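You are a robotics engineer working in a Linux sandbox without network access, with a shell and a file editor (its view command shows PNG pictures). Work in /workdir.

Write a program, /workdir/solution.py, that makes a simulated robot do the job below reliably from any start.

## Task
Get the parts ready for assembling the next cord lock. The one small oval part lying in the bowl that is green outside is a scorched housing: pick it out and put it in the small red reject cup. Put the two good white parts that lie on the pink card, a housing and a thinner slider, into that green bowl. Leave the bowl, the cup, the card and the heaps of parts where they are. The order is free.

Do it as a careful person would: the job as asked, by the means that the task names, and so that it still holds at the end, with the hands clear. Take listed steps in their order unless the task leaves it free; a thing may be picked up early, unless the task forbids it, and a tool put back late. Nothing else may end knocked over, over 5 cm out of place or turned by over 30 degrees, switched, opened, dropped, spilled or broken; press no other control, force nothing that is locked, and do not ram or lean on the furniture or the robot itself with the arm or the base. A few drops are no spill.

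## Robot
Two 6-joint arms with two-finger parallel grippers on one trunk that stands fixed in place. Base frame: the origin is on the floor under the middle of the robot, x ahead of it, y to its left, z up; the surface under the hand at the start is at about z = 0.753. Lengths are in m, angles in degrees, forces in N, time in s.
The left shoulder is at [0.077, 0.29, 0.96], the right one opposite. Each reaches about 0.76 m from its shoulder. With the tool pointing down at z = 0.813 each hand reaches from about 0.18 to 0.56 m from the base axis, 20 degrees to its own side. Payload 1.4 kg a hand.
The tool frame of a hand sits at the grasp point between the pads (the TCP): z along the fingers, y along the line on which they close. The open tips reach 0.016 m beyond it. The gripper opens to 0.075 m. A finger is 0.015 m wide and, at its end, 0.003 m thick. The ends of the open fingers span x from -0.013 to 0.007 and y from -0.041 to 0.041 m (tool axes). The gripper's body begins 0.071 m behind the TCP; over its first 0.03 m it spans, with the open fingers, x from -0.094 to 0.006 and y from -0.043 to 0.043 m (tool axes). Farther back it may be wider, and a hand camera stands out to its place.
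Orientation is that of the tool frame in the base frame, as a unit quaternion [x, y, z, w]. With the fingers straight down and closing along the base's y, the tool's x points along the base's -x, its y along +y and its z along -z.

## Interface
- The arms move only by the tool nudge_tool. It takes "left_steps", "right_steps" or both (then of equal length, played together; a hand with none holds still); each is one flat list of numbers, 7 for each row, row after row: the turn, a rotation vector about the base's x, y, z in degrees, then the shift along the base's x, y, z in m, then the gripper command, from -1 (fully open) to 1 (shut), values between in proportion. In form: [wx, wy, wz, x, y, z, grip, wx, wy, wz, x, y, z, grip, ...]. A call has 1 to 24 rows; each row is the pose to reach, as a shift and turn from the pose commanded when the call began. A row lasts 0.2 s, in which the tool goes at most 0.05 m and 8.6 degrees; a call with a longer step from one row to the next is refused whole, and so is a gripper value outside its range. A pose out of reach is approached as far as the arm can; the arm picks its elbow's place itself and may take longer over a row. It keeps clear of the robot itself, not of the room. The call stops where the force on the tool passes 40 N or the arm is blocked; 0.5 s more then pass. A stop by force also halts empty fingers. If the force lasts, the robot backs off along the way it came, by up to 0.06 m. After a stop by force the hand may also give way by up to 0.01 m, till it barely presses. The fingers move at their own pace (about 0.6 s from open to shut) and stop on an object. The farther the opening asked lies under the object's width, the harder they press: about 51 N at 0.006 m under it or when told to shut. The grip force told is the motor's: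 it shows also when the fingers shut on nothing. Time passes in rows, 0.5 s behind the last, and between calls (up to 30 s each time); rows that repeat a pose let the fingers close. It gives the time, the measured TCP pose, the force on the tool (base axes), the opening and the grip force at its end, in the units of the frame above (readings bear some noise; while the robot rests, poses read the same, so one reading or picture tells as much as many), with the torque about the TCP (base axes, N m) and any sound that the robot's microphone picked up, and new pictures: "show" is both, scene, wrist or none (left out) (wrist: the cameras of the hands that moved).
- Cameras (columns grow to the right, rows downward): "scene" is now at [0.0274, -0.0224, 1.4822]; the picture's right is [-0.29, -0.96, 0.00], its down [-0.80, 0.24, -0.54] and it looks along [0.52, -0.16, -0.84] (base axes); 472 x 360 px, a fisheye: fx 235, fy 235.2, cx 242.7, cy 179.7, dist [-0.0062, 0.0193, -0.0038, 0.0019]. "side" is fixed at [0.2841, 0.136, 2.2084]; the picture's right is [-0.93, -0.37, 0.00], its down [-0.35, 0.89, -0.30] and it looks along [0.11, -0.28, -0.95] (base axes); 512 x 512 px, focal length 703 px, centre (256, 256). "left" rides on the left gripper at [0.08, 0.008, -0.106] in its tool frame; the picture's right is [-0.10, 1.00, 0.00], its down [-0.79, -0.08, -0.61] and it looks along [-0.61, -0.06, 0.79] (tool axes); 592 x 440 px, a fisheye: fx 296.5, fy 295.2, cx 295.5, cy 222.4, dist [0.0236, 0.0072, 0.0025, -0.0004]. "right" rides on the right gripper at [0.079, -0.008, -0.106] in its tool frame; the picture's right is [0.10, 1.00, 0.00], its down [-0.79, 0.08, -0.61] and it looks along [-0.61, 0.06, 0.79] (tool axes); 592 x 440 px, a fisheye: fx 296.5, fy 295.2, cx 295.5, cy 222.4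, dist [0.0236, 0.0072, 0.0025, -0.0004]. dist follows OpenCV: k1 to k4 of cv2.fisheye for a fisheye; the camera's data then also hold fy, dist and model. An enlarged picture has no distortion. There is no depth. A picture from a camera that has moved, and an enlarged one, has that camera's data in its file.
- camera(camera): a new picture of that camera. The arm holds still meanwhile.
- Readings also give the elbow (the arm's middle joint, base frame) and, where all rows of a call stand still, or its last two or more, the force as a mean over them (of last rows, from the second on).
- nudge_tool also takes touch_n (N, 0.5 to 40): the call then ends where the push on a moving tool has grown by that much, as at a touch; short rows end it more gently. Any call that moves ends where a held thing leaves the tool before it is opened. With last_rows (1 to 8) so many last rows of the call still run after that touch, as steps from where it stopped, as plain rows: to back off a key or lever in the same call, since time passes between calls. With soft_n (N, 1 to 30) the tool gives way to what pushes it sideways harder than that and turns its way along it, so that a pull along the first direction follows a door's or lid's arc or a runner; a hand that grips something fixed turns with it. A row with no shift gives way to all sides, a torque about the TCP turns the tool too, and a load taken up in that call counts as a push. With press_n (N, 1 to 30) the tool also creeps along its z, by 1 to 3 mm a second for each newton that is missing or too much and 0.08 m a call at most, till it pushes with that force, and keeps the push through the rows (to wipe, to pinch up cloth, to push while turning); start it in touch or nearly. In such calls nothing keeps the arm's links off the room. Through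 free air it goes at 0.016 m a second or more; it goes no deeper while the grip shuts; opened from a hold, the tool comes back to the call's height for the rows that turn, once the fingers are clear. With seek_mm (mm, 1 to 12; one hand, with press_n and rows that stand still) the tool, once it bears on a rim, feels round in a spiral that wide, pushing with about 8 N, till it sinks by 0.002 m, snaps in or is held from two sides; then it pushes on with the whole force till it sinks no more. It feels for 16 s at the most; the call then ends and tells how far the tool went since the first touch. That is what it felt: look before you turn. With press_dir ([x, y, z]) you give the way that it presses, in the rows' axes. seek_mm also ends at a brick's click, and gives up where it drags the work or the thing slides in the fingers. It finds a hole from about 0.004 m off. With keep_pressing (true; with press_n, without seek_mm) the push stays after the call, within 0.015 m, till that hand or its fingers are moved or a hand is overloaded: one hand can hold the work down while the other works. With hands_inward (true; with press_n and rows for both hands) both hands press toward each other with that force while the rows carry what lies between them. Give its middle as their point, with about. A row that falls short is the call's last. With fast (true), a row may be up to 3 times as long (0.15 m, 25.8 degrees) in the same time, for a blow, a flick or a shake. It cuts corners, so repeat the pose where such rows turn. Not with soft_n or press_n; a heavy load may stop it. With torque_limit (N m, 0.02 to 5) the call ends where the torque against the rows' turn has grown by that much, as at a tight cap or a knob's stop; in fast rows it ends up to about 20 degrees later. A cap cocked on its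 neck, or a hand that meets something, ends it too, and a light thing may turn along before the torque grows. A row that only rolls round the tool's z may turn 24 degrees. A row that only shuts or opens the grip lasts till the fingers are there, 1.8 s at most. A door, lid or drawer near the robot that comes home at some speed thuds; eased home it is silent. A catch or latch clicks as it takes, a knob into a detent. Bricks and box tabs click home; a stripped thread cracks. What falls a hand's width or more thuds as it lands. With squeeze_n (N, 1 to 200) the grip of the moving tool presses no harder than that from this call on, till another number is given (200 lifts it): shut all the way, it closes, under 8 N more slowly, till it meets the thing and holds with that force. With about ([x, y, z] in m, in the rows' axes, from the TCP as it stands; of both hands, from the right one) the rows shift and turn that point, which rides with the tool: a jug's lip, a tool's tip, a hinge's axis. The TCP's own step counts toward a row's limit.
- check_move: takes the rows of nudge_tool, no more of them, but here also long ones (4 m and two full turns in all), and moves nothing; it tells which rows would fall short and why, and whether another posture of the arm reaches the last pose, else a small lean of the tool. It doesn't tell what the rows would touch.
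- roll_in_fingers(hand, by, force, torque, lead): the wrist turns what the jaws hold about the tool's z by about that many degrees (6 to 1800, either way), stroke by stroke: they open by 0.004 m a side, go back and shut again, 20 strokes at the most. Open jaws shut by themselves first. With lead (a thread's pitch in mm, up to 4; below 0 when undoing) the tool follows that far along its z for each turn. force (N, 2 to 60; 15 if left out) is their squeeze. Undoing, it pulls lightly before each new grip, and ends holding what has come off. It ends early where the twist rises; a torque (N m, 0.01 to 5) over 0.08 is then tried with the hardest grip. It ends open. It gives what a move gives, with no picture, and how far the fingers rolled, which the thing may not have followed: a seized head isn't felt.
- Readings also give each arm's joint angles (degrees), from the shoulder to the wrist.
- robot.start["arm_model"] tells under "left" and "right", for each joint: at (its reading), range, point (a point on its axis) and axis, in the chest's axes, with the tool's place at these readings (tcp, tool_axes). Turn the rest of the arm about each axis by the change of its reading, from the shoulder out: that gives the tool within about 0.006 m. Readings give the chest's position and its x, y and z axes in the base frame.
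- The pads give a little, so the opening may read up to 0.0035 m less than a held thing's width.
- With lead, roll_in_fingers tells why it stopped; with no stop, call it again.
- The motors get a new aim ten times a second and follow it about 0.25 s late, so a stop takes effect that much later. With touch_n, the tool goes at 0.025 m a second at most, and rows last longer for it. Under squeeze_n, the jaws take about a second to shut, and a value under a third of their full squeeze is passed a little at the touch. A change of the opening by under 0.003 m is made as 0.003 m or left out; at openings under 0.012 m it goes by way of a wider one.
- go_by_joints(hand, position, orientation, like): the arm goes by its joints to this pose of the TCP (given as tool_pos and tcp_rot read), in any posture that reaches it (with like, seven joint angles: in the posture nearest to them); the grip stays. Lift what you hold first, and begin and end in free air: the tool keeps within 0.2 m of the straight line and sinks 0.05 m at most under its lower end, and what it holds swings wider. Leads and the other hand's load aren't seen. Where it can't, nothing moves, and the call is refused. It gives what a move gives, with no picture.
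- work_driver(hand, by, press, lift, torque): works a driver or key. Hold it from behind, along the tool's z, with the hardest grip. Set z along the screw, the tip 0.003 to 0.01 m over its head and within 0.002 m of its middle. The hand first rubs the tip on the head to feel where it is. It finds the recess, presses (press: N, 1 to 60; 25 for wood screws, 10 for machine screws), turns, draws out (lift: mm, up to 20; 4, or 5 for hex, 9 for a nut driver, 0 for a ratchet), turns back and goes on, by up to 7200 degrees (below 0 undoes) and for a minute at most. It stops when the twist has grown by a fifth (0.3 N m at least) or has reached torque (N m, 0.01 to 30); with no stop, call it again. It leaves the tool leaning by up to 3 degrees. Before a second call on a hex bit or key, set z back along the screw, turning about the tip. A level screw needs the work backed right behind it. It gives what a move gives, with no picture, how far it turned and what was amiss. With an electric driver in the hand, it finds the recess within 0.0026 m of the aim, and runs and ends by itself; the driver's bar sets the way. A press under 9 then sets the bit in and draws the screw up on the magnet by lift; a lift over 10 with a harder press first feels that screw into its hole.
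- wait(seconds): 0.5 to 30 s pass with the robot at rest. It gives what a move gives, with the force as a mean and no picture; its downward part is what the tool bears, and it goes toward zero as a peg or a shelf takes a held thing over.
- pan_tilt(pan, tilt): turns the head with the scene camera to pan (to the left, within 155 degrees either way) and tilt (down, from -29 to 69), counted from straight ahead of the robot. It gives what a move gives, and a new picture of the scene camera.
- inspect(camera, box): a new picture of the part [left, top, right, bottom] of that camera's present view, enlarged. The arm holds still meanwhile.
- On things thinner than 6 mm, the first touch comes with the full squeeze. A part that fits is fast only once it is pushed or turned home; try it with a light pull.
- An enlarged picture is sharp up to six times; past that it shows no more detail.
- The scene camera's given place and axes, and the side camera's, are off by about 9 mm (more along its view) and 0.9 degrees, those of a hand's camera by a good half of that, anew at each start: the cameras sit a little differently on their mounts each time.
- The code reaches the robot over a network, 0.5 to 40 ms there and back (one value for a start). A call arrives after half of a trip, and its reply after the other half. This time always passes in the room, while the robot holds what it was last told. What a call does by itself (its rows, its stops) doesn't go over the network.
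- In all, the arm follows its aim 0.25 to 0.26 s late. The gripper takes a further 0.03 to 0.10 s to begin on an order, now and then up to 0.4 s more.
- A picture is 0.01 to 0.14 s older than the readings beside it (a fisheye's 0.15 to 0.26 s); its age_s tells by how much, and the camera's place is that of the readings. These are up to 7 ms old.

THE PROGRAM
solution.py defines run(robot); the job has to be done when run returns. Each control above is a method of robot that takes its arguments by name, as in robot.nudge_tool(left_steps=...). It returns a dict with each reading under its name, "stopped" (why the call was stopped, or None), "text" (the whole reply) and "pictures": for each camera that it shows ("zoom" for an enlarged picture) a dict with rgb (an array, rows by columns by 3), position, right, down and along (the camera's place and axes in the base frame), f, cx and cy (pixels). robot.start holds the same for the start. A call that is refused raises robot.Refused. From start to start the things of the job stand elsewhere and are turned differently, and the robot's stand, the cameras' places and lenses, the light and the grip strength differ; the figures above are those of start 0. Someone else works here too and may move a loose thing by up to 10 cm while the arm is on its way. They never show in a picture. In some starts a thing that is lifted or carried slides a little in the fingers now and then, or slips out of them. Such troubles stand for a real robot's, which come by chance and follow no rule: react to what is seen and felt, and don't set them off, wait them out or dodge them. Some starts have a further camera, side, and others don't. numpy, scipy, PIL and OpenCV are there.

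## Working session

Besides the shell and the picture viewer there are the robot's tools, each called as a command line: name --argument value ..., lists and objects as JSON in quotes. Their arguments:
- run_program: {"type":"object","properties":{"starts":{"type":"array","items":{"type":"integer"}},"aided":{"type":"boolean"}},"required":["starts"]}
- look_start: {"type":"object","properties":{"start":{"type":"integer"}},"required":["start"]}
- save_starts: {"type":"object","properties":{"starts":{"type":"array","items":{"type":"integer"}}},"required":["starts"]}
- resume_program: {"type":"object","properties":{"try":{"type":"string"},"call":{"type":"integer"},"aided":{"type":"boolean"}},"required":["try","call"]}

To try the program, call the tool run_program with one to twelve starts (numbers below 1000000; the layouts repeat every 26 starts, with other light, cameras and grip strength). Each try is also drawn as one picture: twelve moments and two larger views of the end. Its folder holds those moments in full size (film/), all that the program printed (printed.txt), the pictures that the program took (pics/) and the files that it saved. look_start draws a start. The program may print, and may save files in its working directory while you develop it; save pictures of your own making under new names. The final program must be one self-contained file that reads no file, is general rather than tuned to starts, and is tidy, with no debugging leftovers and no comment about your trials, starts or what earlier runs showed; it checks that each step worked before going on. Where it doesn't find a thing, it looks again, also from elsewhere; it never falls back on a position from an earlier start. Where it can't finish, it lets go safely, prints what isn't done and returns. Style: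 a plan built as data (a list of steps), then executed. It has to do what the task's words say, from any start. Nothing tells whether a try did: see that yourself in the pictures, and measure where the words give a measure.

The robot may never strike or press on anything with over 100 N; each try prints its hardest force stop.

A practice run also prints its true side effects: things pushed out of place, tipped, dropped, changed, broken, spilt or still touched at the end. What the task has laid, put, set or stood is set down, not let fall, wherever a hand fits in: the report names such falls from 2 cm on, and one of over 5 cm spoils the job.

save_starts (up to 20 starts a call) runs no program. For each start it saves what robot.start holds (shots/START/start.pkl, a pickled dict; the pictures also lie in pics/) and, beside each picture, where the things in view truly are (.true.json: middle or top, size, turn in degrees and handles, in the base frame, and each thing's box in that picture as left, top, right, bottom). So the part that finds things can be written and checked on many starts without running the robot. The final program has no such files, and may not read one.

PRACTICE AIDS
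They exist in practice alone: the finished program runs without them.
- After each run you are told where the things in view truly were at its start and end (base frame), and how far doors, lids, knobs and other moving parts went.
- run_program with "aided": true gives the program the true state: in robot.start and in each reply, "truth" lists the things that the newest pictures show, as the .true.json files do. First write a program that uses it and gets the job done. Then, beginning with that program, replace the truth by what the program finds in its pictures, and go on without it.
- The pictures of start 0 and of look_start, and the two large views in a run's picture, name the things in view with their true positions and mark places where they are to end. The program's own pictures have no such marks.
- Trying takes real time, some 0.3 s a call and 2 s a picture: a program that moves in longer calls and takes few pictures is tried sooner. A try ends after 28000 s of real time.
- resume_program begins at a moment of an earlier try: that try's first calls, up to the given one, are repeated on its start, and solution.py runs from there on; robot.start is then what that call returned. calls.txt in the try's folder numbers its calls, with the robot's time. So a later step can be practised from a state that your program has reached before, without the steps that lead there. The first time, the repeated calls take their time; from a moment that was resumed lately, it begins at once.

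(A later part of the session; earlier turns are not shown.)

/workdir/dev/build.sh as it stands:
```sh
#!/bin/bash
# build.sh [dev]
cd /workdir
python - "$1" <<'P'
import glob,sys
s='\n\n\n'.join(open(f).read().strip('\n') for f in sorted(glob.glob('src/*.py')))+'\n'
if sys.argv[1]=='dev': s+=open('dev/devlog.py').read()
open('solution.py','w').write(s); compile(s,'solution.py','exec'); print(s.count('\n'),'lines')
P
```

```bash
cd /workdir && cat src/e_job.py
```

```text
# ---------------------------------------------------------------- the job

OVERLOOKS = ((0.43, -0.05), (0.33, -0.30), (0.40, 0.25), (0.62, -0.15))     # together they cover the arms' reach
TRIES = 8
LOW = 0.02          # height of the fingertips over the ground for the last look before they touch
STRAY = 0.16        # farthest that a part may be from where it was last known


class GiveUp(Exception):
    """A step can't be done."""


class Job:
    """What is known of the table, and the skills that the plan's steps call."""

    def __init__(self, robot):
        self.robot = robot
        self.arms = [Arm(robot, side) for side in ("right", "left")]
        self.places, self.spots, self.neighbours = {}, {}, []
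        self.cloth = np.zeros(3)
        self.load, self.failed = None, []
        self.taken, self.dropped, self.placed = set(), set(), set()
        self.contents = {vessel: [] for vessel in VESSELS}      # spots that count from the vessel's middle

    # ---- looking

    def overlook(self, wanted):
        """Find landmarks with the head camera, and with the hands' where it shows too little."""
        for arm in self.arms:
            arm.park()
        missing, head = set(wanted), self.robot.start["pictures"]["scene"]["position"]
        for xy in map(np.array, OVERLOOKS):
            pan, tilt = np.arctan2(xy[1], xy[0]), np.arctan2(head[2] - TABLE, distance(xy, head))
            reply = self.robot.pan_tilt(pan=float(pan / DEG), tilt=float(min(tilt / DEG, 68)))
            box = frame(View(reply["pictures"]["scene"]), at_level(circle(xy, 0.3, 12), TABLE))
            view = View(self.robot.inspect(camera="scene", box=box)["pictures"]["zoom"]).balance(xy)
            places = find_landmarks(view, {}, xy, np.array([0.9 * DEG, 0.9 * DEG, 0.015]))[1]
            self.places.update({thing: places[thing] for thing in missing & set(places)})
            missing -= set(places)
            if not missing:
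                return
        for xy in map(np.array, OVERLOOKS):
            self.go_look(xy, xy, height=0.2)
            missing -= set(self.look(forget=missing))
            if not missing:
                return
        raise GiveUp("not found: " + ", ".join(thing.name for thing in missing))

    def look(self, forget=()):
        """Level the working arm on a picture of its camera; gives the landmarks that it shows."""
        arm = self.arm
        view = arm.view(self.robot.camera(camera=arm.side)["pictures"][arm.side]).balance(arm.position)
        doubt = np.array([1.2 * DEG, 1.2 * DEG, 0.005] if arm.levelled else [3 * DEG, 3 * DEG, 0.01])
        known = {thing: place for thing, place in self.places.items() if thing not in forget}
        error, places = find_landmarks(view, known, arm.position, doubt)
        if places:
            arm.correct(error)
        self.places.update(places)
        self.cloth = view.cloth
        return places

    def close_view(self, xy, reach, level):
        view = self.arm.zoom(at_level(circle(xy, reach + 0.025, 12), level))
        if view:
            view.cloth = self.cloth
        return view

    def parts_near(self, xy, reach, level):
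        view = self.close_view(xy, reach, level)
        return find_parts(view, self.places, xy, reach, level) if view else []

    def track(self, spot):
        """Measure a part again from close by; it keeps its spot where the fingers or a rim hide it."""
        view = self.close_view(spot.xy, 0.012, spot.level)
        return view and track_part(view, spot, 0.012) or spot

    def take_over(self, arm):
        for other in self.arms:
            if other is not arm:
                other.park()
        self.arm = arm

    def go_look(self, xy, then, swing=0, height=0.125):
        """Bring a camera over a place, with the arm that is best placed for it and for what follows."""
        offers = [(*lookout(arm, xy, swing, height), arm) for arm in ([self.arm] if self.load else self.arms)]
        cost, pose, arm = min(offers, key=lambda offer: offer[0] + min(lookout(offer[2], then)[0], 20)
                              + 1.5 * (offer[2] is not self.arm))
        if np.isfinite(cost):
            self.take_over(arm)
            arm.travel(pose)

    def visit(self, thing, then):
        """Look at a landmark from above, following it if it has been moved."""
        for swing in (0, 60, -60, None, 0):
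            if swing is None:
                self.overlook([thing])
                continue
            for _ in range(3):
                expected = self.places[thing][:2]
                self.go_look(expected, then, swing)
                if thing not in self.look():
                    break
                if distance(self.places[thing], expected) < 0.035:
                    return
        raise GiveUp(f"the {thing.name} can't be seen from near")

    def floor_of(self, thing, part=None):
        """The middle of a vessel's floor, or of the card, as a spot."""
        if thing is CARD:
            return Spot(part, self.places[thing][:2], 0.0, GROUND)
        return Spot(part, self.places[thing][:2], 0.0, TABLE + thing.floor, thing)

    def named(self, spot):
        """A spot whose housing is told by what has been moved so far, where that is surer than its looks."""
        if spot.part is HOUSING and spot.vessel is BOWL and not self.placed and HOUSING not in self.taken:
            return replace(spot, part=SCORCHED)
        if spot.part is SCORCHED and spot.vessel is not CUP and SCORCHED in self.placed:
            return replace(spot, part=HOUSING)
        return spot

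    def pick_out(self, part, xy, reach, level):
        """The part's spot, if the working arm's camera shows it near a place."""
        spots = [self.named(spot) for spot in self.parts_near(xy, reach, level)]
        for spot in spots:
            self.spots.setdefault(spot.part, spot)
        found = min((spot for spot in spots if spot.part == part), key=lambda spot: distance(spot.xy, xy), default=None)
        if found:
            self.spots[part] = found
            self.neighbours = [spot for spot in self.neighbours if distance(spot.xy, xy) > reach]
            self.neighbours += [spot for spot in spots if spot is not found]
        return found

    def locate(self, part, source, target):
        """Seek a part where it was last known, then all round that place and from other sides."""
        if len(self.places) < len(LANDMARKS):
            raise GiveUp("the bowl, the cup and the card aren't all found")
        last, then = self.spots.get(part), self.places[target]
        home = last.vessel if last else source
        self.neighbours = []
        if last and distance(last.xy, self.arm.position) < 0.05 and self.arm.tip_height < HOVER + 0.03:
            self.look()
            found = self.pick_out(part, last.xy, 0.05, last.level)
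            if found:
                return found
        if home:
            self.visit(home, then)
            last = self.floor_of(home)
            found = self.pick_out(part, last.xy, 0.06 if home is CARD else 0.035, last.level)
            if found:
                return found
        for swing, height in ((0, 0.14), (70, 0.17), (-70, 0.17), (0, 0.22)):
            self.go_look(last.xy, then, swing, height)
            self.look()
            for xy in (last.xy, *circle(last.xy, STRAY - 0.06, 6)):
                found = self.pick_out(part, xy, 0.06, GROUND)
                if found:
                    return found
            for vessel in VESSELS:
                if swing == 0 and distance(self.places[vessel], last.xy) < STRAY + vessel.radius:
                    self.visit(vessel, then)
                    found = self.pick_out(part, self.places[vessel][:2], 0.035, TABLE + vessel.floor)
                    if found:
                        return found
        raise GiveUp(f"the {part.name} can't be seen")

    def sight(self, spot, reach):
        """Measure a part again from where the hand is now."""
        found = self.pick_out(spot.part, spot.xy, reach, spot.level)
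        if not found:
            raise Mishap(f"the {spot.part.name} isn't seen where it lay")
        return found

    def calibrate(self):
        """Find how the hand camera sits from where it sees the fingertips against the white bowl."""
        arm = self.arm
        arm.open(0.032)
        for swing in (0, 45, -45):
            cost, pose = lookout(arm, self.places[BOWL], swing)
            if arm.calibrated or not np.isfinite(cost):
                continue
            if not arm.levelled:
                arm.travel(pose)
                self.look()
            spot = self.floor_of(BOWL)
            stance = best_stance(arm, replace(spot, level=HOVER), free_options(arm, spot.xy, 0.032, swing=swing), {})
            if stance is None:
                continue
            ahead = 0.025 - (HOVER - TABLE - BOWL.height) * np.tan(SQUINT + stance.lean)
            arm.travel(stance.pose(spot.xy + ahead * heading(stance.yaw), HOVER))
            arm.calibrate()

    # ---- handling

    def choose(self, arm, spot, options, others, load=None):
        """The best stance at a spot; yaws that have failed there count as dearer."""
        failed = [stance.yaw for stance, xy in self.failed if stance.arm is arm and distance(xy, spot.xy) < 0.04]
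        options = [(yaw, lean, opening, cost + 1.5 * sum(np.cos(yaw - other) > 0.8 for other in failed))
                   for yaw, lean, opening, cost in options]
        return best_stance(arm, spot, options, self.places, others, load)

    @contextmanager
    def attempt(self, stance, spot):
        """Counts a stance as failed unless the block runs through."""
        self.failed.append((stance, spot.xy))
        yield
        self.failed.pop()

    def plan_release(self, load, spot, others=(), present=None):
        """The best stance for laying a load down, turning no more than needed from the present one."""
        arm, yaw = load.grasp.arm, (present or load.grasp).yaw
        options = free_options(arm, spot.xy, round(load.width + 0.008, 3), load.grasp.lean)
        options = [(*option, cost + np.sqrt(abs(np.sin((option[0] - yaw) / 2)))) for *option, cost in options]
        return self.choose(arm, spot, options, others, load)

    def plan_grasp(self, spot, target, arms):
        """The cheapest grasp, counting in how well that arm then reaches the target."""
        offers = []
        for arm in arms:
            grasp = self.choose(arm, spot, grasp_options(spot), self.neighbours)
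            if grasp:
                release = self.plan_release(Load(spot, grasp), self.floor_of(target))
                offers.append((grasp.cost + (release.cost if release else 50) + 0.7 * (arm is not self.arm), grasp))
        if not offers:
            raise Mishap(f"no hand gets at the {spot.part.name}")
        return min(offers, key=lambda offer: offer[0])[1]

    def approach(self, spot, target):
        """Bring the best hand over a part; gives the part's spot as seen from there, and the grasp."""
        grasp = self.plan_grasp(spot, target, self.arms)
        arm = grasp.arm
        self.take_over(arm)
        if not arm.calibrated:
            self.calibrate()
        if not arm.levelled:
            arm.travel(lookout(arm, spot.xy)[1])
            self.look()
        for reach in (0.05, 0.035):
            with self.attempt(grasp, spot):
                arm.open(grasp.opening)
                arm.travel(grasp.pose(spot.xy, HOVER))
                self.look()
                aim, yaw, spot = spot.xy, grasp.yaw, self.sight(spot, reach)
            grasp = self.plan_grasp(spot, target, [arm])
            if distance(spot.xy, aim) < 0.012 and np.cos(grasp.yaw - yaw) > 0.97:
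                break
        arm.open(grasp.opening)
        arm.travel(grasp.pose(spot.xy, HOVER))
        return spot, grasp

    def close_in(self, spot, grasp, leeway):
        """Close the fingers step by step while the part is seen between them; gives its spot, and if it is held."""
        arm, width = self.arm, Load(spot, grasp).width
        if any(np.abs(grasp.miss(spot)) > (leeway + 0.001, (grasp.opening - width) / 2 - 0.0025)):
            return spot, False
        arm.open(width + 0.002)
        spot = self.track(spot)
        if abs(grasp.miss(spot)[0]) > leeway:
            return spot, False
        arm.shut(width)
        if abs(arm.opening + PADS_GIVE - width) > 0.0007:
            raise Mishap(f"the fingers don't have the {spot.part.name} by its sides")
        spot = self.track(spot)
        return spot, abs(grasp.miss(spot)[0]) < 1.2 * leeway

    def pinch(self, spot, grasp):
        """Set the fingers on the ground beside a part, aiming anew till they have it by its middle."""
        arm, hold, lead = self.arm, spot.level + spot.part.height - spot.stop, np.zeros(2)
        leeway = np.interp(grasp.lean, PINCH_LEANS, PINCH_LEEWAY) + (0.001 if hold > 0.0025 else 0.0)
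        for landing in range(10):
            arm.settle(grasp.pose(spot.xy + lead, spot.stop + LOW), 0.005)
            spot = self.track(spot)
            arm.touch_down(grasp.pose(spot.xy + lead, spot.stop))
            parallax = arm.feel_ground(spot.stop) * np.tan(SQUINT + grasp.lean)     # this share of a miss won't recur
            spot = self.track(spot)
            lead = lead + 0.6 * spin(grasp.miss(spot) - (parallax, 0.0), grasp.yaw)
            spot, held = self.close_in(spot, grasp, leeway * max(1, landing / 6))
            if held:
                return Load(spot, grasp)
            if abs(spot.yaw - grasp.yaw - Load(spot, grasp).angle) > 16 * DEG:
                raise Mishap(f"the {spot.part.name} has turned")
            arm.open(grasp.opening)
            arm.lift_off(spot.stop + 2 * LOW)
            arm.settle(grasp.pose(spot.xy, spot.stop + 2.5 * LOW), 0.005)
        raise Mishap(f"the fingers don't get beside the {spot.part.name}")

    def too_flat(self, spot):
        """On the bare cloth a thin part lies so low that closing fingertips would ride up on it and jam."""
        card = self.places[CARD]
        beyond = np.abs(spin(spot.xy - card[:2], -card[2])) - np.array([CARD.length, CARD.width]) / 2
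        return not spot.vessel and beyond.max() > 0 and TABLE + spot.part.height < CLOTH + 0.001

    def pick_up(self, spot, target):
        spot, grasp = self.approach(spot, target)
        if self.too_flat(spot):
            self.visit(CARD, spot.xy)
            if self.too_flat(spot):
                raise GiveUp(f"the {spot.part.name} lies on the bare cloth, too flat to be pinched safely")
            raise Mishap(f"the {CARD.name} isn't where it was")
        with self.attempt(grasp, spot):
            self.load = self.pinch(spot, grasp)
            self.taken.add(spot.part)
            self.arm.lift_off()
            self.check_hold()

    def check_hold(self):
        if not self.arm.holding:
            raise Mishap(f"the {self.load.spot.part.name} has left the fingers")

    def set_down(self, stance, spot):
        """From over a spot, lower the load till it touches, and let go."""
        arm, part = self.arm, self.load.spot.part
        arm.settle(stance.pose(spot.xy, spot.stop + LOW), 0.004)
        self.check_hold()
        arm.touch_down(stance.pose(spot.xy, spot.stop))
        laid_down = replace(spot, part=part, xy=spot.xy + stance.offset, yaw=stance.yaw + self.load.angle)
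        self.spots[part], self.load = laid_down, None
        self.dropped.discard(part)
        arm.open(stance.opening)
        arm.lift_off()

    def look_into(self, vessel):
        """Measure what lies in a vessel, unless some of it is hidden."""
        floor = self.floor_of(vessel)
        seen = [spot.moved(-floor.xy) for spot in self.parts_near(floor.xy, 0.028, floor.level)]
        self.contents[vessel] = max(seen, self.contents[vessel], key=len)

    def put_in(self, vessel):
        """Lay the load on a free part of a vessel's floor, or else where the other hand can fetch it.

        A vessel that isn't seen from over it has been moved or is hidden: it is measured from elsewhere."""
        arm, stance, visited = self.arm, None, False
        for looks in range(5):
            floor = self.floor_of(vessel)
            others = [spot.moved(floor.xy) for spot in self.contents[vessel]]
            stance = self.plan_release(self.load, floor, others, stance)
            if stance is None:
                return self.lay_aside()
            with self.attempt(stance, floor):
                shift, twist = arm.miss(stance.pose(floor.xy, HOVER))
                if looks and np.linalg.norm(shift) < 0.03 and np.linalg.norm(twist) < 12 * DEG:
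                    arm.settle(stance.pose(floor.xy, TABLE + vessel.height + 0.008), 0.003)
                    return self.set_down(stance, floor)
                arm.travel(stance.pose(floor.xy, HOVER), 0.01)
            self.check_hold()
            if vessel not in self.look() and not visited:
                self.visit(vessel, floor.xy)
                visited = True
            self.look_into(vessel)
        raise Mishap(f"the hand doesn't come to rest over the {vessel.name}")

    def lay_aside(self):
        """Lay the load on a free stretch of the card, or else back where it was taken."""
        self.visit(CARD, self.places[CARD])
        card = self.places[CARD]
        others = self.parts_near(card[:2], 0.06, GROUND)
        spots = [Spot(None, card[:2] + along * heading(card[2]), 0.0, GROUND) for along in (0.0, -0.04, 0.04)]
        for spot in [spot for spot in spots if all(other.gap(spot.xy) > 0.02 for other in others)] + [self.load.spot]:
            stance = self.plan_release(self.load, spot, others)
            if stance:
                self.arm.travel(stance.pose(spot.xy, HOVER))
                return self.set_down(stance, spot)
        raise Mishap("there is no place to lay it down")

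    def recover(self):
        """After a mishap: note where a lost part fell, and get the hand clear."""
        arm = self.arm
        arm.rest()
        if self.load and not arm.holding:
            part = self.load.spot.part
            self.spots[part], self.load = Spot(part, arm.position[:2], 0.0, GROUND), None
            self.dropped.add(part)
        if not self.load and arm.opening < 0.03:
            arm.open(max(arm.opening + 0.006, 0.028))
        arm.lift_off()

    # ---- the plan's steps

    def survey(self):
        self.overlook(LANDMARKS)

    def bring(self, part, source, target):
        """See to it that a part lies in the target vessel; it is done when it has been seen there."""
        for _ in range(8):
            if self.load:
                self.put_in(target)
                continue
            spot = self.locate(part, source, target)
            if spot.vessel is target:
                self.contents[target] = [each.moved(-self.places[target][:2])
                                         for each in (spot, *self.neighbours) if each.vessel is target]
                self.placed.add(part)
                self.failed.clear()
                return
            self.pick_up(spot, target)
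        raise GiveUp("it doesn't stay there")

    def withdraw(self):
        if self.load:
            self.lay_aside()
        for arm in self.arms:
            arm.park()


@dataclass(frozen=True)
class Step:
    words: str
    action: object
    things: tuple = ()


PLAN = [
    Step("find the bowl, the cup and the card", Job.survey),
    Step("put the scorched housing in the red cup", Job.bring, (SCORCHED, BOWL, CUP)),
    Step("put the good housing in the green bowl", Job.bring, (HOUSING, CARD, BOWL)),
    Step("put the slider in the green bowl", Job.bring, (SLIDER, CARD, BOWL)),
    Step("see that the good housing is still in the bowl", Job.bring, (HOUSING, CARD, BOWL)),
]
WITHDRAW = Step("let go and take the hands away", Job.withdraw)


def carry_out(job, step):
    """Do a step, taking it up again after a mishap; gives None, or why it isn't done."""
    reason = None
    for _ in range(TRIES):
        try:
            if reason:
                job.recover()
            step.action(job, *step.things)
            return None
        except (Mishap, ValueError, job.robot.Refused) as mishap:
            reason = str(mishap)
            print(f"Looking again: {reason}.")
        except GiveUp as obstacle:
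            return str(obstacle)
    return reason


def run(robot):
    job, undone = Job(robot), []
    for step in PLAN + [WITHDRAW]:
        reason = carry_out(job, step)
        if reason:
            undone.append(f"{step.words} ({reason})")
            carry_out(job, WITHDRAW)
    undone += [f"set the {part.name} down (it slipped from the fingers)" for part in job.dropped]
    print("Not done: " + "; ".join(undone) if undone else "Done.")
```

```bash
cd /workdir && dev/build.sh dev && cat dev/devlog.py && cat dev/land.py dev/pin.sh dev/sn.sh dev/last.py
```

```text
1615 lines


# ===== DEV ONLY =====
import pickle, time, traceback
np.set_printoptions(precision=1, suppress=True, linewidth=200)
LOG, TXT, NOW = [], [], [0.0]
def note(*a):
    TXT.append('%3d %5.1f ' % (len(LOG) - 1, NOW[0]) + ' '.join(str(x) for x in a))
def slim(r):
    r = dict(r)
    if r.get('pictures'):
        r['pictures'] = {k: {**p, 'rgb': cv2.imencode('.png', np.ascontiguousarray(p['rgb']))[1]} for k, p in r['pictures'].items()}
    return r
class Proxy:
    def __init__(s, robot):
        s.r, s.start, s.Refused = robot, robot.start, robot.Refused
        LOG.append(('start', {}, slim(robot.start), None))
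    def __getattr__(s, name):
        def call(**k):
            r = getattr(s.r, name)(**k)
            if name == 'check_move':
                if 'short' in r['text']: note('check', r['text'][:110])
                return r
            if 'out of reach' in r['text']: note('SHORT', r['text'].split('can:')[1][:100])
            NOW[0] = r.get('time_s', NOW[0])
            j = JOB[0]
            LOG.append((name, k, slim(r), dict(side=j.arm.side, tilt=j.arm.tilt.copy(), shift=j.arm.shift, mount=j.arm.mount.copy(), reply={k: v for k, v in j.arm.reply.items() if k not in ('pictures', 'truth')}, cal=j.arm.calibrated, lev=j.arm.levelled, cloth=j.cloth, places={t.name: p for t, p in j.places.items()})))
            return r
        return call
JOB = [None]
def wrap(cls, name, before=None, after=None):
    f = getattr(cls, name)
    def g(self, *a, **k):
        state = before(self, *a, **k) if before else None
        try:
            out = f(self, *a, **k)
        except (Mishap, GiveUp) as e:
            if not getattr(e, 'noted', 0): note('!!', name, e); e.noted = 1
            raise
        if after: after(self, out, state, *a, **k)
        return out
    setattr(cls, name, g)
mm = lambda v: np.round(np.asarray(v) * 1000, 1)
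def sp(s): return f'{s.part.name[:8]}@{mm(s.xy)} {s.yaw / DEG % 180:.0f} {s.vessel.name[-4:] if s.vessel else "-"} {s.score:.2f}'
def st(s): return s and f'{s.arm.side} yaw {(s.yaw / DEG + 180) % 360 - 180:.0f} lean {s.lean / DEG:.0f} op {s.opening * 1000:.0f} off {mm(s.offset)} cost {s.cost:.1f}'
wrap(Job, '__init__', after=lambda j, *a: JOB.__setitem__(0, j))
wrap(Job, 'look', after=lambda j, o, s, **k: note('look', j.arm.side, 'tilt', turn_vector(j.arm.tilt)[:2] / DEG, 'shift', mm(j.arm.shift), *[f'{t.name[-4:]}{mm(p[:2])}' for t, p in o.items()]))
wrap(Job, 'overlook', after=lambda j, o, s, *a: note('overlook', *[f'{t.name[-4:]}{mm(p[:2])}' for t, p in j.places.items()]))
wrap(Job, 'parts_near', after=lambda j, o, s, xy, reach, level: (note('parts', mm(xy), reach, '|', ' | '.join(map(sp, o))), LOG[-1][3].update(near=(xy, reach, level))))
wrap(Job, 'track', after=lambda j, o, s, spot: (note('track', 'LOST' if o is spot else sp(o), 'from heel', mm(spin(o.xy - (j.arm.position + j.arm.rotation @ HEEL)[:2], -np.arctan2(*(-j.arm.rotation[1::-1, 0]))))), LOG[-1][3].update(near=(spot.xy, 0.012, spot.level), track=(spot.part.name, spot.yaw))))
wrap(Job, 'plan_grasp', after=lambda j, o, s, *a: note('GRASP', st(o)))
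wrap(Job, 'set_down', before=lambda j, stance, spot: note('RELEASE', st(stance)))
for n in ('pick_up', 'put_in', 'locate', 'visit', 'recover', 'lay_aside'): wrap(Job, n, before=lambda j, *a, n=n: note('--', n))
wrap(Arm, 'calibrate', after=lambda a, o, s: note('calibrate', a.side, a.calibrated, mm(a.mount)))
wrap(Arm, 'nudge', before=lambda a, *x, **k: a.position, after=lambda a, o, p, shift, twist=(0, 0, 0), **k: note('   nudge', mm(shift), 'got', mm(a.position - p), 'tw', np.round(np.array(twist) / DEG, 1), 'tip z %.1f' % ((a.tip_height - TABLE) * 1000), 'F', a.reading('contact_force'), 'op %.1f' % (a.opening * 1000)))
wrap(Arm, 'travel', after=lambda a, o, s, pose, *x: note('  travel', a.side, mm(pose[0]), 'miss', mm(a.miss(pose)[0]), a.reading('joint angles')))
wrap(Arm, 'touch_down', after=lambda a, o, s, pose: note('TOUCH miss', mm(a.miss(pose)[0]), np.round(a.miss(pose)[1] / DEG, 1)))
wrap(Arm, 'feel_ground', after=lambda a, o, s, l: note('feel', mm(a.mount)))
wrap(Arm, 'play'); wrap(Job, 'pinch', after=lambda j, l, *a: note('PINCH', l.spot.part.name[:4], 'w', mm(l.width), 'lean', round(l.grasp.lean / DEG), 'rel', mm(l.grasp.miss(l.spot)[0] + np.interp(l.grasp.lean, PINCH_LEANS, PINCH_AHEAD)), 'skew', round((l.spot.yaw - l.grasp.yaw - l.angle) / DEG)))
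wrap(Arm, 'shut', after=lambda a, o, s, w: note('SHUT', mm(a.opening), a.reading('gripper_force')))
_run = run
def run(robot):
    t = time.time()
    try:
        _run(Proxy(robot))
    except Exception:
        TXT.append(traceback.format_exc()); print(TXT[-1][-350:])
    finally:
        print('robot s %.0f, calls %d, real s %.0f' % (NOW[0], len(LOG), time.time() - t))
        pickle.dump(LOG, open('log.pkl', 'wb')); open('notes.txt', 'w').write('\n'.join(TXT) + '\n')
# landings of each pinch: (part ahead of heel, aside) at open / pre-closed / shut
import sys,re,glob
def pinches(f):
    out=[];cur=None;g=None
    for l in open(f):
        if 'GRASP' in l: g=re.search(r'GRASP (\w+) yaw (\S+) lean (\S+) op (\S+)',l).groups(); cur=None
        elif 'RELEASE' in l: g=None; cur=None
        elif 'TOUCH' in l and g:
            if cur is None: cur=dict(g=g,L=[],part='?',end='?'); out.append(cur)
            cur['L'].append([])
        elif ' track ' in l and cur:
            m=re.search(r'heel \[\s*(\S+)\s+(\S+?)\s*\]',l); cur['L'][-1].append((float(m[1]),float(m[2])))
            if 'LOST' not in l: cur['part']=l.split('track ')[1][:4]
        elif cur and ('PINCH' in l or '!!' in l): cur['end']='ok' if 'PINCH' in l else l.split('!!')[1][:50].strip(); cur=None
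    return out
if __name__=='__main__':
  for a in sys.argv[1:]:
    for f in sorted(glob.glob(f'/workdir/runs/{a.replace("_","_start")}*/notes.txt')):
        for p in pinches(f):
            print(f.split('/')[3].replace('start',''),p['part'],p['g'][0][0],'y%s L%s o%s'%p['g'][1:],' | '.join(' '.join('%.1f'%a for a,b in L)+(' (%.0f)'%L[0][1] if L else '') for L in p['L']),p['end'])
#!/bin/bash
# pinch outcomes per run
for d in /workdir/runs/$1_start*; do echo -n "${d##*start}: "; awk '/TOUCH/{t++} /PINCH/{printf "| %s w%d L%s r%s k%s n%d ", substr($4,1,2),$6,$8,$10,$12,t; t=0} /SHUT/{printf "%s/%d ",$4,$5} /RELEASE/{printf "OK "; t=-1} /!!/{printf "!%s@%s ", $4,$1}' $d/notes.txt; echo; done
#!/bin/bash
# short notes
for r in "$@"; do echo "== $r"; grep -vE "nudge|travel|TOUCH|feel|look |parts |track |-- |check " /workdir/runs/${r/_/_start}/notes.txt | cut -c1-170; done
import sys,glob
from PIL import Image,ImageDraw
ds=sorted(glob.glob(f'/workdir/runs/{sys.argv[1]}_start*'))
W=260;n=5 if len(ds)<=10 else 6
M=Image.new('RGB',(W*n,W*((len(ds)+n-1)//n)))
for i,d in enumerate(ds):
    im=Image.open(sorted(glob.glob(d+'/pics/*_zoom.png'))[-1]).convert('RGB').resize((W,W))
    ImageDraw.Draw(im).text((4,4),d.split('start')[1],fill=(255,255,0))
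    M.paste(im,(W*(i%n),W*(i//n)))
M.save('/workdir/dev/m1.png')
```

run_program --starts '[227,235,124,115]' --aided true

```text
start 227: the program ran to its end; ended at 208 s after 212 calls; force stops 0; side effects: none; picture: runs/051_start227/film.png
truly, at the start (base frame, m): scorched cord lock housing middle [0.339, -0.269, 0.761], turned 45.0 degrees; reject cup middle [0.202, -0.214, 0.768], turned -8.0 degrees; cord lock housing middle [0.332, -0.417, 0.754], turned 45.0 degrees; weighing bowl middle [0.339, -0.269, 0.775], turned 45.0 degrees; cord lock slider middle [0.305, -0.446, 0.753], turned 45.0 degrees; cord lock housing middle [0.111, -0.978, 0.768], turned -35.0 degrees; cord lock housing middle [0.098, -0.955, 0.766], turned 163.0 degrees; cord lock housing middle [0.136, -0.953, 0.763], turned 123.0 degrees; cord lock housing middle [0.12, -0.953, 0.769], turned 78.0 degrees; cord lock housing middle [0.138, -0.97, 0.767], turned 129.0 degrees; cord lock housing middle [0.115, -0.934, 0.765], turned 94.0 degrees; cord lock housing middle [0.074, -0.932, 0.759], turned -77.0 degrees; cord lock housing middle [0.074, -0.96, 0.766], turned -104.0 degrees; cord lock housing middle [0.14, -0.94, 0.77], turned -22.0 degrees; cord lock housing middle [0.13, -0.918, 0.76], turned -39.0 degrees; cord lock housing middle [0.078, -0.947, 0.768], turned 69.0 degrees
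truly, at the end (base frame, m): scorched cord lock housing middle [0.19, -0.201, 0.761], turned -11.0 degrees; reject cup middle [0.204, -0.211, 0.768], turned -8.0 degrees; cord lock housing middle [0.339, -0.276, 0.761], turned 36.0 degrees; weighing bowl middle [0.34, -0.269, 0.775], turned 45.0 degrees; cord lock slider middle [0.335, -0.259, 0.76], turned 45.0 degrees; cord lock housing middle [0.111, -0.978, 0.768], turned -35.0 degrees; cord lock housing middle [0.098, -0.955, 0.766], turned 163.0 degrees; cord lock housing middle [0.136, -0.953, 0.763], turned 123.0 degrees; cord lock housing middle [0.12, -0.953, 0.769], turned 78.0 degrees; cord lock housing middle [0.138, -0.97, 0.767], turned 129.0 degrees; cord lock housing middle [0.115, -0.934, 0.765], turned 94.0 degrees; cord lock housing middle [0.074, -0.932, 0.759], turned -77.0 degrees; cord lock housing middle [0.074, -0.96, 0.766], turned -104.0 degrees; cord lock housing middle [0.14, -0.94, 0.77], turned -22.0 degrees; cord lock housing middle [0.153, -0.911, 0.757], turned 176.0 degrees; cord lock housing middle [0.13, -0.918, 0.76], turned -39.0 degrees
Done.
robot s 208, calls 149, real s 554

start 235: the program ran to its end; ended at 486 s after 424 calls; force stops 0; side effects: none; picture: runs/051_start235/film.png
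truly, at the start (base frame, m): scorched cord lock housing middle [0.43, 0.1, 0.761], turned 90.0 degrees; reject cup middle [0.397, -0.163, 0.768], turned -167.0 degrees; cord lock housing middle [0.53, -0.01, 0.754], turned 90.0 degrees; weighing bowl middle [0.43, 0.1, 0.775], turned 90.0 degrees; cord lock slider middle [0.531, -0.05, 0.753], turned 90.0 degrees; cord lock housing middle [0.77, -0.563, 0.768], turned 10.0 degrees; cord lock housing middle [0.744, -0.556, 0.766], turned -152.0 degrees; cord lock housing middle [0.77, -0.527, 0.763], turned 168.0 degrees; cord lock housing middle [0.759, -0.539, 0.769], turned 123.0 degrees; cord lock housing middle [0.783, -0.538, 0.767], turned 174.0 degrees; cord lock housing middle [0.742, -0.529, 0.765], turned 139.0 degrees; cord lock housing middle [0.712, -0.557, 0.759], turned -32.0 degrees; cord lock housing middle [0.731, -0.577, 0.766], turned -59.0 degrees; cord lock housing middle [0.764, -0.515, 0.77], turned 23.0 degrees; cord lock housing middle [0.752, -0.486, 0.757], turned -139.0 degrees; cord lock housing middle [0.741, -0.507, 0.76], turned 6.0 degrees
truly, at the end (base frame, m): scorched cord lock housing middle [0.403, -0.182, 0.761], turned 103.0 degrees; reject cup middle [0.397, -0.163, 0.768], turned -167.0 degrees; cord lock housing middle [0.433, 0.098, 0.761], turned 85.0 degrees; weighing bowl middle [0.43, 0.1, 0.775], turned 90.0 degrees; cord lock slider middle [0.411, 0.105, 0.76], turned 80.0 degrees; cord lock housing middle [0.77, -0.563, 0.768], turned 10.0 degrees; cord lock housing middle [0.744, -0.556, 0.766], turned -152.0 degrees; cord lock housing middle [0.77, -0.527, 0.763], turned 168.0 degrees; cord lock housing middle [0.759, -0.539, 0.769], turned 123.0 degrees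; cord lock housing middle [0.742, -0.529, 0.765], turned 139.0 degrees; cord lock housing middle [0.712, -0.557, 0.759], turned -32.0 degrees; cord lock housing middle [0.731, -0.577, 0.766], turned -59.0 degrees; cord lock housing middle [0.764, -0.515, 0.77], turned 23.0 degrees; cord lock housing middle [0.752, -0.486, 0.757], turned -139.0 degrees; cord lock housing middle [0.741, -0.507, 0.76], turned 6.0 degrees; cord lock housing middle [0.724, -0.564, 0.768], turned 114.0 degrees
Looking again: the fingers don't have the slider by its sides.
Done.
robot s 486, calls 358, real s 1178

start 124: the program ran to its end; ended at 290 s after 244 calls; force stops 0; side effects: none; picture: runs/051_start124/film.png
truly, at the start (base frame, m): scorched cord lock housing middle [0.48, 0.05, 0.761], turned 90.0 degrees; reject cup middle [0.399, -0.175, 0.768], turned 156.0 degrees; cord lock housing middle [0.58, -0.06, 0.754], turned 90.0 degrees; weighing bowl middle [0.48, 0.05, 0.775], turned 90.0 degrees; cord lock slider middle [0.581, -0.1, 0.753], turned 90.0 degrees; cord lock housing middle [0.82, -0.613, 0.768], turned 10.0 degrees; cord lock housing middle [0.795, -0.606, 0.766], turned -152.0 degrees; cord lock housing middle [0.82, -0.577, 0.763], turned 168.0 degrees; cord lock housing middle [0.809, -0.588, 0.769], turned 123.0 degrees; cord lock housing middle [0.833, -0.588, 0.767], turned 174.0 degrees; cord lock housing middle [0.792, -0.579, 0.765], turned 139.0 degrees; cord lock housing middle [0.762, -0.606, 0.759], turned -32.0 degrees; cord lock housing middle [0.781, -0.626, 0.766], turned -59.0 degrees; cord lock housing middle [0.814, -0.565, 0.77], turned 23.0 degrees; cord lock housing middle [0.802, -0.536, 0.757],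 turned -139.0 degrees; cord lock housing middle [0.792, -0.557, 0.76], turned 6.0 degrees
truly, at the end (base frame, m): scorched cord lock housing middle [0.401, -0.184, 0.761], turned 112.0 degrees; reject cup middle [0.396, -0.175, 0.768], turned 155.0 degrees; cord lock housing middle [0.49, 0.054, 0.761], turned 105.0 degrees; weighing bowl middle [0.48, 0.05, 0.775], turned 90.0 degrees; cord lock slider middle [0.468, 0.049, 0.76], turned 107.0 degrees; cord lock housing middle [0.82, -0.613, 0.768], turned 10.0 degrees; cord lock housing middle [0.795, -0.606, 0.766], turned -152.0 degrees; cord lock housing middle [0.82, -0.577, 0.763], turned 168.0 degrees; cord lock housing middle [0.809, -0.588, 0.769], turned 123.0 degrees; cord lock housing middle [0.833, -0.588, 0.767], turned 174.0 degrees; cord lock housing middle [0.792, -0.579, 0.765], turned 139.0 degrees; cord lock housing middle [0.762, -0.606, 0.759], turned -32.0 degrees; cord lock housing middle [0.781, -0.626, 0.766], turned -59.0 degrees; cord lock housing middle [0.814, -0.565, 0.77], turned 23.0 degrees; cord lock housing middle [0.792, -0.557, 0.76], turned 6.0 degrees; cord lock housing middle [0.775, -0.614, 0.768], turned 114.0 degrees
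Done.
robot s 290, calls 209, real s 765

start 115: the program ran to its end; ended at 367 s after 290 calls; force stops 0; side effects: none; picture: runs/051_start115/film.png
truly, at the start (base frame, m): scorched cord lock housing middle [0.53, 0.15, 0.761], turned 90.0 degrees; reject cup middle [0.442, -0.133, 0.768], turned 137.0 degrees; cord lock housing middle [0.63, 0.04, 0.754], turned 90.0 degrees; weighing bowl middle [0.53, 0.15, 0.775], turned 90.0 degrees; cord lock slider middle [0.631, 0.0, 0.753], turned 90.0 degrees; cord lock housing middle [0.87, -0.513, 0.768], turned 10.0 degrees; cord lock housing middle [0.844, -0.506, 0.766], turned -152.0 degrees; cord lock housing middle [0.87, -0.477, 0.763], turned 168.0 degrees; cord lock housing middle [0.859, -0.489, 0.769], turned 123.0 degrees; cord lock housing middle [0.883, -0.488, 0.767], turned 174.0 degrees; cord lock housing middle [0.842, -0.479, 0.765], turned 139.0 degrees; cord lock housing middle [0.812, -0.507, 0.759], turned -32.0 degrees; cord lock housing middle [0.831, -0.527, 0.766], turned -59.0 degrees; cord lock housing middle [0.864, -0.465, 0.77], turned 23.0 degrees; cord lock housing middle [0.852, -0.436, 0.757], turned -139.0 degrees; cord lock housing middle [0.841, -0.457, 0.76], turned 6.0 degrees
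truly, at the end (base frame, m): scorched cord lock housing middle [0.441, -0.154, 0.761], turned -101.0 degrees; reject cup middle [0.442, -0.134, 0.768], turned 138.0 degrees; cord lock housing middle [0.551, 0.15, 0.761], turned 87.0 degrees; weighing bowl middle [0.53, 0.15, 0.775], turned 91.0 degrees; cord lock slider middle [0.522, 0.152, 0.76], turned 91.0 degrees; cord lock housing middle [0.87, -0.513, 0.768], turned 10.0 degrees; cord lock housing middle [0.844, -0.506, 0.766], turned -152.0 degrees; cord lock housing middle [0.87, -0.477, 0.763], turned 168.0 degrees; cord lock housing middle [0.859, -0.489, 0.769], turned 123.0 degrees; cord lock housing middle [0.883, -0.488, 0.767], turned 174.0 degrees; cord lock housing middle [0.842, -0.479, 0.765], turned 139.0 degrees; cord lock housing middle [0.812, -0.507, 0.759], turned -32.0 degrees; cord lock housing middle [0.831, -0.527, 0.766], turned -59.0 degrees; cord lock housing middle [0.864, -0.465, 0.77], turned 23.0 degrees; cord lock housing middle [0.852, -0.436, 0.757], turned -139.0 degrees; cord lock housing middle [0.841, -0.457, 0.76], turned 6.0 degrees
Done.
robot s 367, calls 262, real s 917
```

```bash
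cd /workdir && python dev/land.py 051 && dev/pin.sh 051
```

```text
051_115 scor l y92 L0 o30 2.7 2.8 3.0 (-1) ok
051_115 good l y1 L40 o39 1.9 1.9 2.3 (-1) ok
051_115 slid l y1 L45 o36 3.3 7.9 (-0) | 1.3 0.7 1.8 3.8 (-0) | -3.1 6.6 (1) | 2.6 3.6 1.6 (-2) | -0.4 -1.7 1.2 (2) | 0.8 1.2 1.6 (-0) ok
051_124 scor l y-90 L0 o30 2.6 2.6 2.7 (0) ok
051_124 good r y-3 L30 o39 2.2 1.6 1.2 (-1) ok
051_124 slid r y-3 L25 o36 1.3 2.0 4.3 (-1) | -1.5 -2.0 2.6 (0) | 0.9 0.7 0.5 (-1) ok
051_227 scor r y46 L0 o30 3.3 4.0 3.9 (0) ok
051_227 good r y46 L0 o37 3.3 2.9 3.9 (1) ok
051_227 slid r y-44 L0 o36 4.3 4.1 4.2 (0) ok
051_235 scor r y84 L20 o30 2.9 3.1 1.7 (1) | -2.5 -1.9 -2.3 (0) ok
051_235 good r y84 L25 o37 0.2 -0.7 0.9 (-0) ok
051_235 slid r y-6 L20 o36 -3.0 2.6 (-1) | -1.6 -1.5 2.3 (-3) | -1.1 -1.1 -2.0 3.7 (1) | 3.4 3.1 (1) | 1.8 1.7 (-0) pinch the fingers don't have the slider by its si
051_235 slid l y-18 L30 o36 4.0 4.4 (0) | -2.7 4.4 (4) | -3.0 4.4 (-2) | 3.4 3.4 (-1) | -0.8 -0.6 -0.7 (1) ok
115: 16.6/4 | sc w16 L0 r3.0 k-1 n1 OK 25.8/2 | go w25 L40 r2.2 k1 n1 OK 22.1/6 22.1/6 | sl w22 L45 r1.8 k1 n6 OK 
124: 16.4/6 | sc w16 L0 r2.7 k0 n1 OK 25.5/4 | go w25 L30 r1.2 k1 n1 OK 22.1/6 | sl w22 L25 r0.5 k1 n3 OK 
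227: 16.5/5 | sc w16 L0 r3.7 k-2 n1 OK 16.3/4 | go w16 L0 r3.7 k0 n1 OK 22.1/6 | sl w22 L0 r4.1 k1 n1 OK 
235: 16.5/2 | sc w16 L20 r-2.3 k0 n2 OK 16.4/6 | go w16 L25 r0.8 k-1 n1 OK 21.9/5 0.0/9 !pinch@225 22.5/2 | sl w22 L30 r-0.8 k1 n10 OK 
```

```bash
cd /workdir && awk '/GRASP right yaw -6 lean 20 op 36/{f=1} f' runs/051_start235/notes.txt | head -120 | cut -c1-175 | sed -e 's/  */ /g' | sed -n 1,75p
```

```text
135 186.7 GRASP right yaw -6 lean 20 op 36 off [0. 0.] cost 1.0
136 189.9 nudge [ 5.4 5.9 -1.1] got [ 5. 1.8 -16.1] tw [-0.5 -5.6 -0.2] tip z 64.7 F [ 8.7 4.5 -0.3] op 35.3
137 191.3 nudge [ 0.4 4.1 15. ] got [-0.5 3.4 11.9] tw [ 0.8 -1.3 0.1] tip z 76.8 F [ 2.7 0.7 -2.5] op 35.3
137 191.3 travel right [543.1 -34.3 847.4] miss [0.9 0.7 3.1] [ 29.8 58.4 0. 47.1 53.1 101. 34.9]
138 193.0 nudge [ 0.9 0.7 -53.6] got [ 5.4 3.6 -34. ] tw [ 0.2 -0.5 -0. ] tip z 42.4 F [1.7 0. 1.2] op 35.3
139 194.4 nudge [ -4.5 -2.9 -19.6] got [ -6.3 -2.6 -20.3] tw [-1.2 1.8 0.1] tip z 22.5 F [-5.3 -2.8 1.2] op 35.3
140 194.4 track slider@[534.4 -34.1] 83 - 1.89 from heel [-5.8 -0.8]
141 196.1 nudge [-6.2 -0.2 -6. ] got [ -7.2 -2. -13.8] tw [ 0.2 0.1 -0. ] tip z 8.6 F [4.1 1.4 0.3] op 35.3
142 197.5 nudge [ 1. 1.8 -6. ] got [ 1.2 1.2 -3.6] tw [ 0.5 -0.8 -0.1] tip z 5.2 F [5. 2.6 2.1] op 35.3
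143 198.8 nudge [-1.9 -1. -6. ] got [-0.2 -0.1 -0.4] tw [-0.3 0.6 0. ] tip z 4.8 F [3.1 2.9 2.4] op 35.3
144 200.2 nudge [-1.9 -1. -6. ] got [ 0.1 0.2 -0.4] tw [-0.3 0.6 0. ] tip z 4.4 F [-4.8 -2.6 3.1] op 35.3
145 201.5 nudge [-1.9 -1. -6. ] got [ 0. 0.1 -0.5] tw [-0.3 0.6 0. ] tip z 3.8 F [-4.1 -3.7 4.1] op 35.3
146 202.9 nudge [-1.9 -1. -6. ] got [-0.4 0. -0.8] tw [-0.3 0.6 0. ] tip z 3.0 F [ 1. -0.3 6.8] op 35.2
147 204.2 nudge [0. 0. 5.] got [0. 0. 0.5] tw [0. 0. 0.] tip z 3.5 F [-0.4 -0.7 5.7] op 35.2
147 204.2 TOUCH miss [ 0.3 0.4 -0.3] [ 0.1 0.1 -0. ]
147 204.2 feel [-8.8 -0.5 10.2]
148 204.2 track slider@[530.8 -35.4] 83 - 1.72 from heel [-3. -1.3]
149 206.0 nudge [ 3.5 1.9 11. ] got [0.3 0. 1. ] tw [ 0.6 -1. -0. ] tip z 4.3 F [-4. -3.1 2.3] op 35.3
150 207.5 nudge [ 3.4 1.9 11. ] got [-1. -0.1 0.8] tw [ 0.6 -1. -0. ] tip z 5.1 F [-3.1 -1.2 -0.3] op 35.3
151 209.1 nudge [ 3.4 1.9 11. ] got [0.6 0.3 2.4] tw [ 0.6 -1. -0. ] tip z 7.5 F [ 4.2 2.1 -1.3] op 35.3
152 211.0 nudge [ 0. 0. 49.8] got [ 0.5 -0.2 47.5] tw [0. 0. 0.] tip z 55.0 F [ 0.3 1.2 -2.2] op 35.3
153 212.6 nudge [ -5.7 -1.5 -31.7] got [ -3.8 -1.1 -25.9] tw [ 0.1 0.1 -0.2] tip z 29.1 F [ 5.5 3.3 -1.1] op 35.3
154 212.6 track slider@[533.2 -36.1] 83 - 1.83 from heel [ 2.6 -0.2]
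155 214.1 nudge [ 0.5 -1. -6. ] got [ 1.1 1.1 -0.9] tw [-0.1 0.3 0. ] tip z 28.1 F [3.5 2. 0.3] op 35.3
156 215.5 nudge [-1.6 -0.9 -6. ] got [-0.4 -0.3 -2.2] tw [-0.3 0.6 0. ] tip z 25.9 F [-1.5 -1.2 0.2] op 35.3
157 216.8 nudge [-1.7 -0.9 -6. ] got [-2. -1. -2.] tw [-0.3 0.6 0. ] tip z 24.0 F [-4.8 -2.8 1.6] op 35.3
158 218.2 nudge [-1.7 -0.9 -6. ] got [-1.3 -0.7 -6.9] tw [-0.3 0.6 0. ] tip z 17.1 F [-3. -2.2 0.5] op 35.3
159 219.5 nudge [ 3.1 -0.1 -6. ] got [ 2.7 0.2 -4.8] tw [ 0. -0.4 0.3] tip z 12.3 F [-4. -1.6 0.9] op 35.3
160 220.9 nudge [ 0.4 -0.3 -6. ] got [ 1. 0.8 -4.8] tw [-0. -0. 0.] tip z 7.5 F [-3.2 -0.3 2. ] op 35.3
161 222.2 nudge [-0.6 -1.1 -6. ] got [ 1.2 0.1 -3.4] tw [-0. 0.1 0.2] tip z 4.0 F [0.1 1.1 3.7] op 35.3
162 223.6 nudge [-1.9 -1.1 -6. ] got [-0.1 0.1 -0.7] tw [-0.3 0.6 0. ] tip z 3.3 F [-3.8 -2. 3.6] op 35.3
163 224.9 nudge [-1.9 -1.1 -6. ] got [-0.1 0.5 -0.4] tw [-0.3 0.6 0. ] tip z 3.0 F [-4.7 -3.1 5.5] op 35.3
164 226.3 nudge [0. 0. 5.] got [ 0.2 -0.4 0.4] tw [0. 0. 0.] tip z 3.4 F [-4.6 -3.5 3.6] op 35.3
164 226.3 TOUCH miss [-1.8 -1.4 -0.1] [-0.1 0.2 -0.2]
164 226.3 feel [-8.8 -0.5 10.2]
165 226.3 track slider@[531. -37.6] 82 - 1.74 from heel [-1.6 -2.6]
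166 228.1 nudge [0. 0. 0.] got [-0.1 0.8 0.1] tw [0. 0. 0.] tip z 3.4 F [-6.1 -3.2 3.3] op 25.4
167 228.1 track slider@[531.4 -33.4] 82 - 1.74 from heel [-1.5 0.7]
168 229.8 nudge [0. 0. 0.] got [-0.5 -3.4 -0.1] tw [0. 0. 0.] tip z 3.2 F [-0.6 -0.4 5.5] op 35.3
169 231.4 nudge [ 3.5 1.9 10.9] got [0.3 0.1 1.1] tw [ 0.6 -1.1 -0. ] tip z 4.3 F [-2.7 -2. 1.7] op 35.4
170 232.9 nudge [ 3.5 1.9 10.9] got [ 0.1 -0.4 0.7] tw [ 0.6 -1.1 -0. ] tip z 5.0 F [4.7 2.8 0.6] op 35.3
171 234.5 nudge [ 3.4 1.9 10.9] got [0.4 0.2 2.3] tw [ 0.6 -1.1 -0. ] tip z 7.3 F [ 2.2 -0.3 -1.8] op 35.4
172 236.4 nudge [ 0. 0. 50.] got [ 0.1 0. 49. ] tw [0. 0. 0.] tip z 56.3 F [-0.3 0. -3.1] op 35.4
173 237.6 nudge [-2.1 4.5 -3.1] got [-0.4 4.1 0.2] tw [ 0.5 0.4 -0.1] tip z 56.5 F [ 4.8 2.3 -0.3] op 35.4
174 239.1 nudge [ -4.8 -1.6 -33.3] got [ -2.1 1.6 -20.1] tw [-0.5 0.4 0.1] tip z 36.2 F [1.4 0.7 0.9] op 35.4
175 240.2 nudge [ -2.7 -3.2 -13.2] got [-1.9 -1.7 -9.7] tw [-0.9 0.8 0. ] tip z 26.7 F [-1.9 -2.1 1.3] op 35.4
176 240.2 track slider@[531.3 -32.5] 82 - 1.86 from heel [2.3 1.5]
177 241.9 nudge [-0.8 -0.6 -6. ] got [-1.8 -1.4 -7.1] tw [-0.5 0.4 -0.2] tip z 19.7 F [-3.3 -3. 1.3] op 35.4
178 243.3 nudge [ 1. 0.8 -6. ] got [-1.4 -0.2 -8.2] tw [ 0. -0. -0.2] tip z 11.4 F [-5.2 -4. 0.5] op 35.4
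179 244.7 nudge [ 2.4 1. -6. ] got [ 3.9 1.8 -3.6] tw [ 0.3 -0.6 -0.2] tip z 7.9 F [-3.3 -1.6 1.9] op 35.4
180 246.0 nudge [-1.5 -0.8 -6. ] got [ 1.3 0.6 -3.9] tw [-0. 0.2 0.3] tip z 3.9 F [1.2 0.9 2. ] op 35.4
181 247.3 nudge [-1.9 -1.1 -6. ] got [-0.2 0. -0.5] tw [-0.3 0.6 0. ] tip z 3.4 F [-1.2 -2.2 2.5] op 35.4
182 248.7 nudge [-1.9 -1.1 -6. ] got [-0.2 0. -0.3] tw [-0.3 0.6 0. ] tip z 3.1 F [-4.3 -3.3 5.5] op 35.4
183 250.0 nudge [0. 0. 5.] got [-0.1 0.1 0.5] tw [0. 0. 0.] tip z 3.6 F [-4. -3.5 2. ] op 35.4
183 250.0 TOUCH miss [-2.3 -1.5 -0.4] [-0.2 0.6 0.1]
183 250.0 feel [-8.6 -0.5 9.9]
184 250.0 track slider@[529.7 -32. ] 82 - 1.77 from heel [-1.1 0.8]
185 252.1 nudge [0. 0. 0.] got [0.1 0.4 0. ] tw [0. 0. 0.] tip z 3.3 F [-3.1 -1.7 2.3] op 23.8
186 252.1 track slider@[529.7 -32.3] 82 - 1.72 from heel [-1.1 0.1]
187 253.8 nudge [0. 0. 0.] got [ 0. -0.1 0. ] tw [0. 0. 0.] tip z 3.3 F [-2.8 -1.9 2.5] op 21.9
187 253.8 SHUT 21.9 5.7
188 253.8 track slider@[528.8 -32.1] 77 - 1.53 from heel [-2. 0.3]
189 255.1 nudge [0. 0. 0.] got [ 0. -1.4 0. ] tw [0. 0. 0.] tip z 3.4 F [-3.3 -2.1 3.9] op 35.8
190 256.6 nudge [ 3.5 1.9 10.9] got [0.3 0. 0.9] tw [ 0.6 -1. -0. ] tip z 4.3 F [-3.7 -2.9 -0.2] op 35.8
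191 258.2 nudge [ 3.4 1.9 10.9] got [-0.3 -0.3 1.1] tw [ 0.6 -1. -0. ] tip z 5.4 F [ 3.7 2. -0.5] op 35.9
192 259.8 nudge [ 3.4 1.9 10.9] got [-0.2 -0.3 3.2] tw [ 0.6 -1. -0. ] tip z 8.6 F [ 1.5 0.7 -2.4] op 35.9
193 261.7 nudge [ 0. 0. 48.4] got [ 2.2 1.2 50.3] tw [0. 0. 0.] tip z 58.8 F [ 4.7 1.9 -0.8] op 35.9
194 262.9 nudge [-4.1 1.4 -5.6] got [-1.6 1.8 -0.4] tw [-0.1 0.9 0.1] tip z 58.4 F [5.9 3.2 0. ] op 35.9
195 264.4 nudge [ -6. -1.8 -35.2] got [ -5.1 -1.6 -25.4] tw [-0.2 0.8 0.1] tip z 33.0 F [-0.1 -1. 0.9] op 35.9
196 264.4 track slider@[530. -31.9] 78 - 1.82 from heel [3.7 1.7]
197 266.0 nudge [ 0.3 -0. -6. ] got [-0.5 0.8 -5.7] tw [-0.4 0.6 0.2] tip z 27.3 F [-7. -4.3 0.7] op 35.9
198 267.3 nudge [ 0.8 -0.8 -6. ] got [ 0.6 0.4 -4.9] tw [-0.4 0. 0. ] tip z 22.5 F [-3.6 -2.1 0.5] op 35.9
199 268.7 nudge [ 0.2 -1.2 -6. ] got [ 2.4 0.8 -2.3] tw [-0.1 -0.3 -0.1] tip z 20.0 F [-0.1 0. 1.4] op 35.9
200 270.0 nudge [-1.7 -1. -6. ] got [-2.3 -1.1 -8.3] tw [-0.3 0.6 0. ] tip z 11.9 F [0.2 0.8 1.3] op 35.9
201 271.4 nudge [ 0.1 -0.9 -6. ] got [-1.3 -1.1 -7.1] tw [-0.1 -0. -0.2] tip z 4.7 F [-3.4 -2.4 1.4] op 35.9
```

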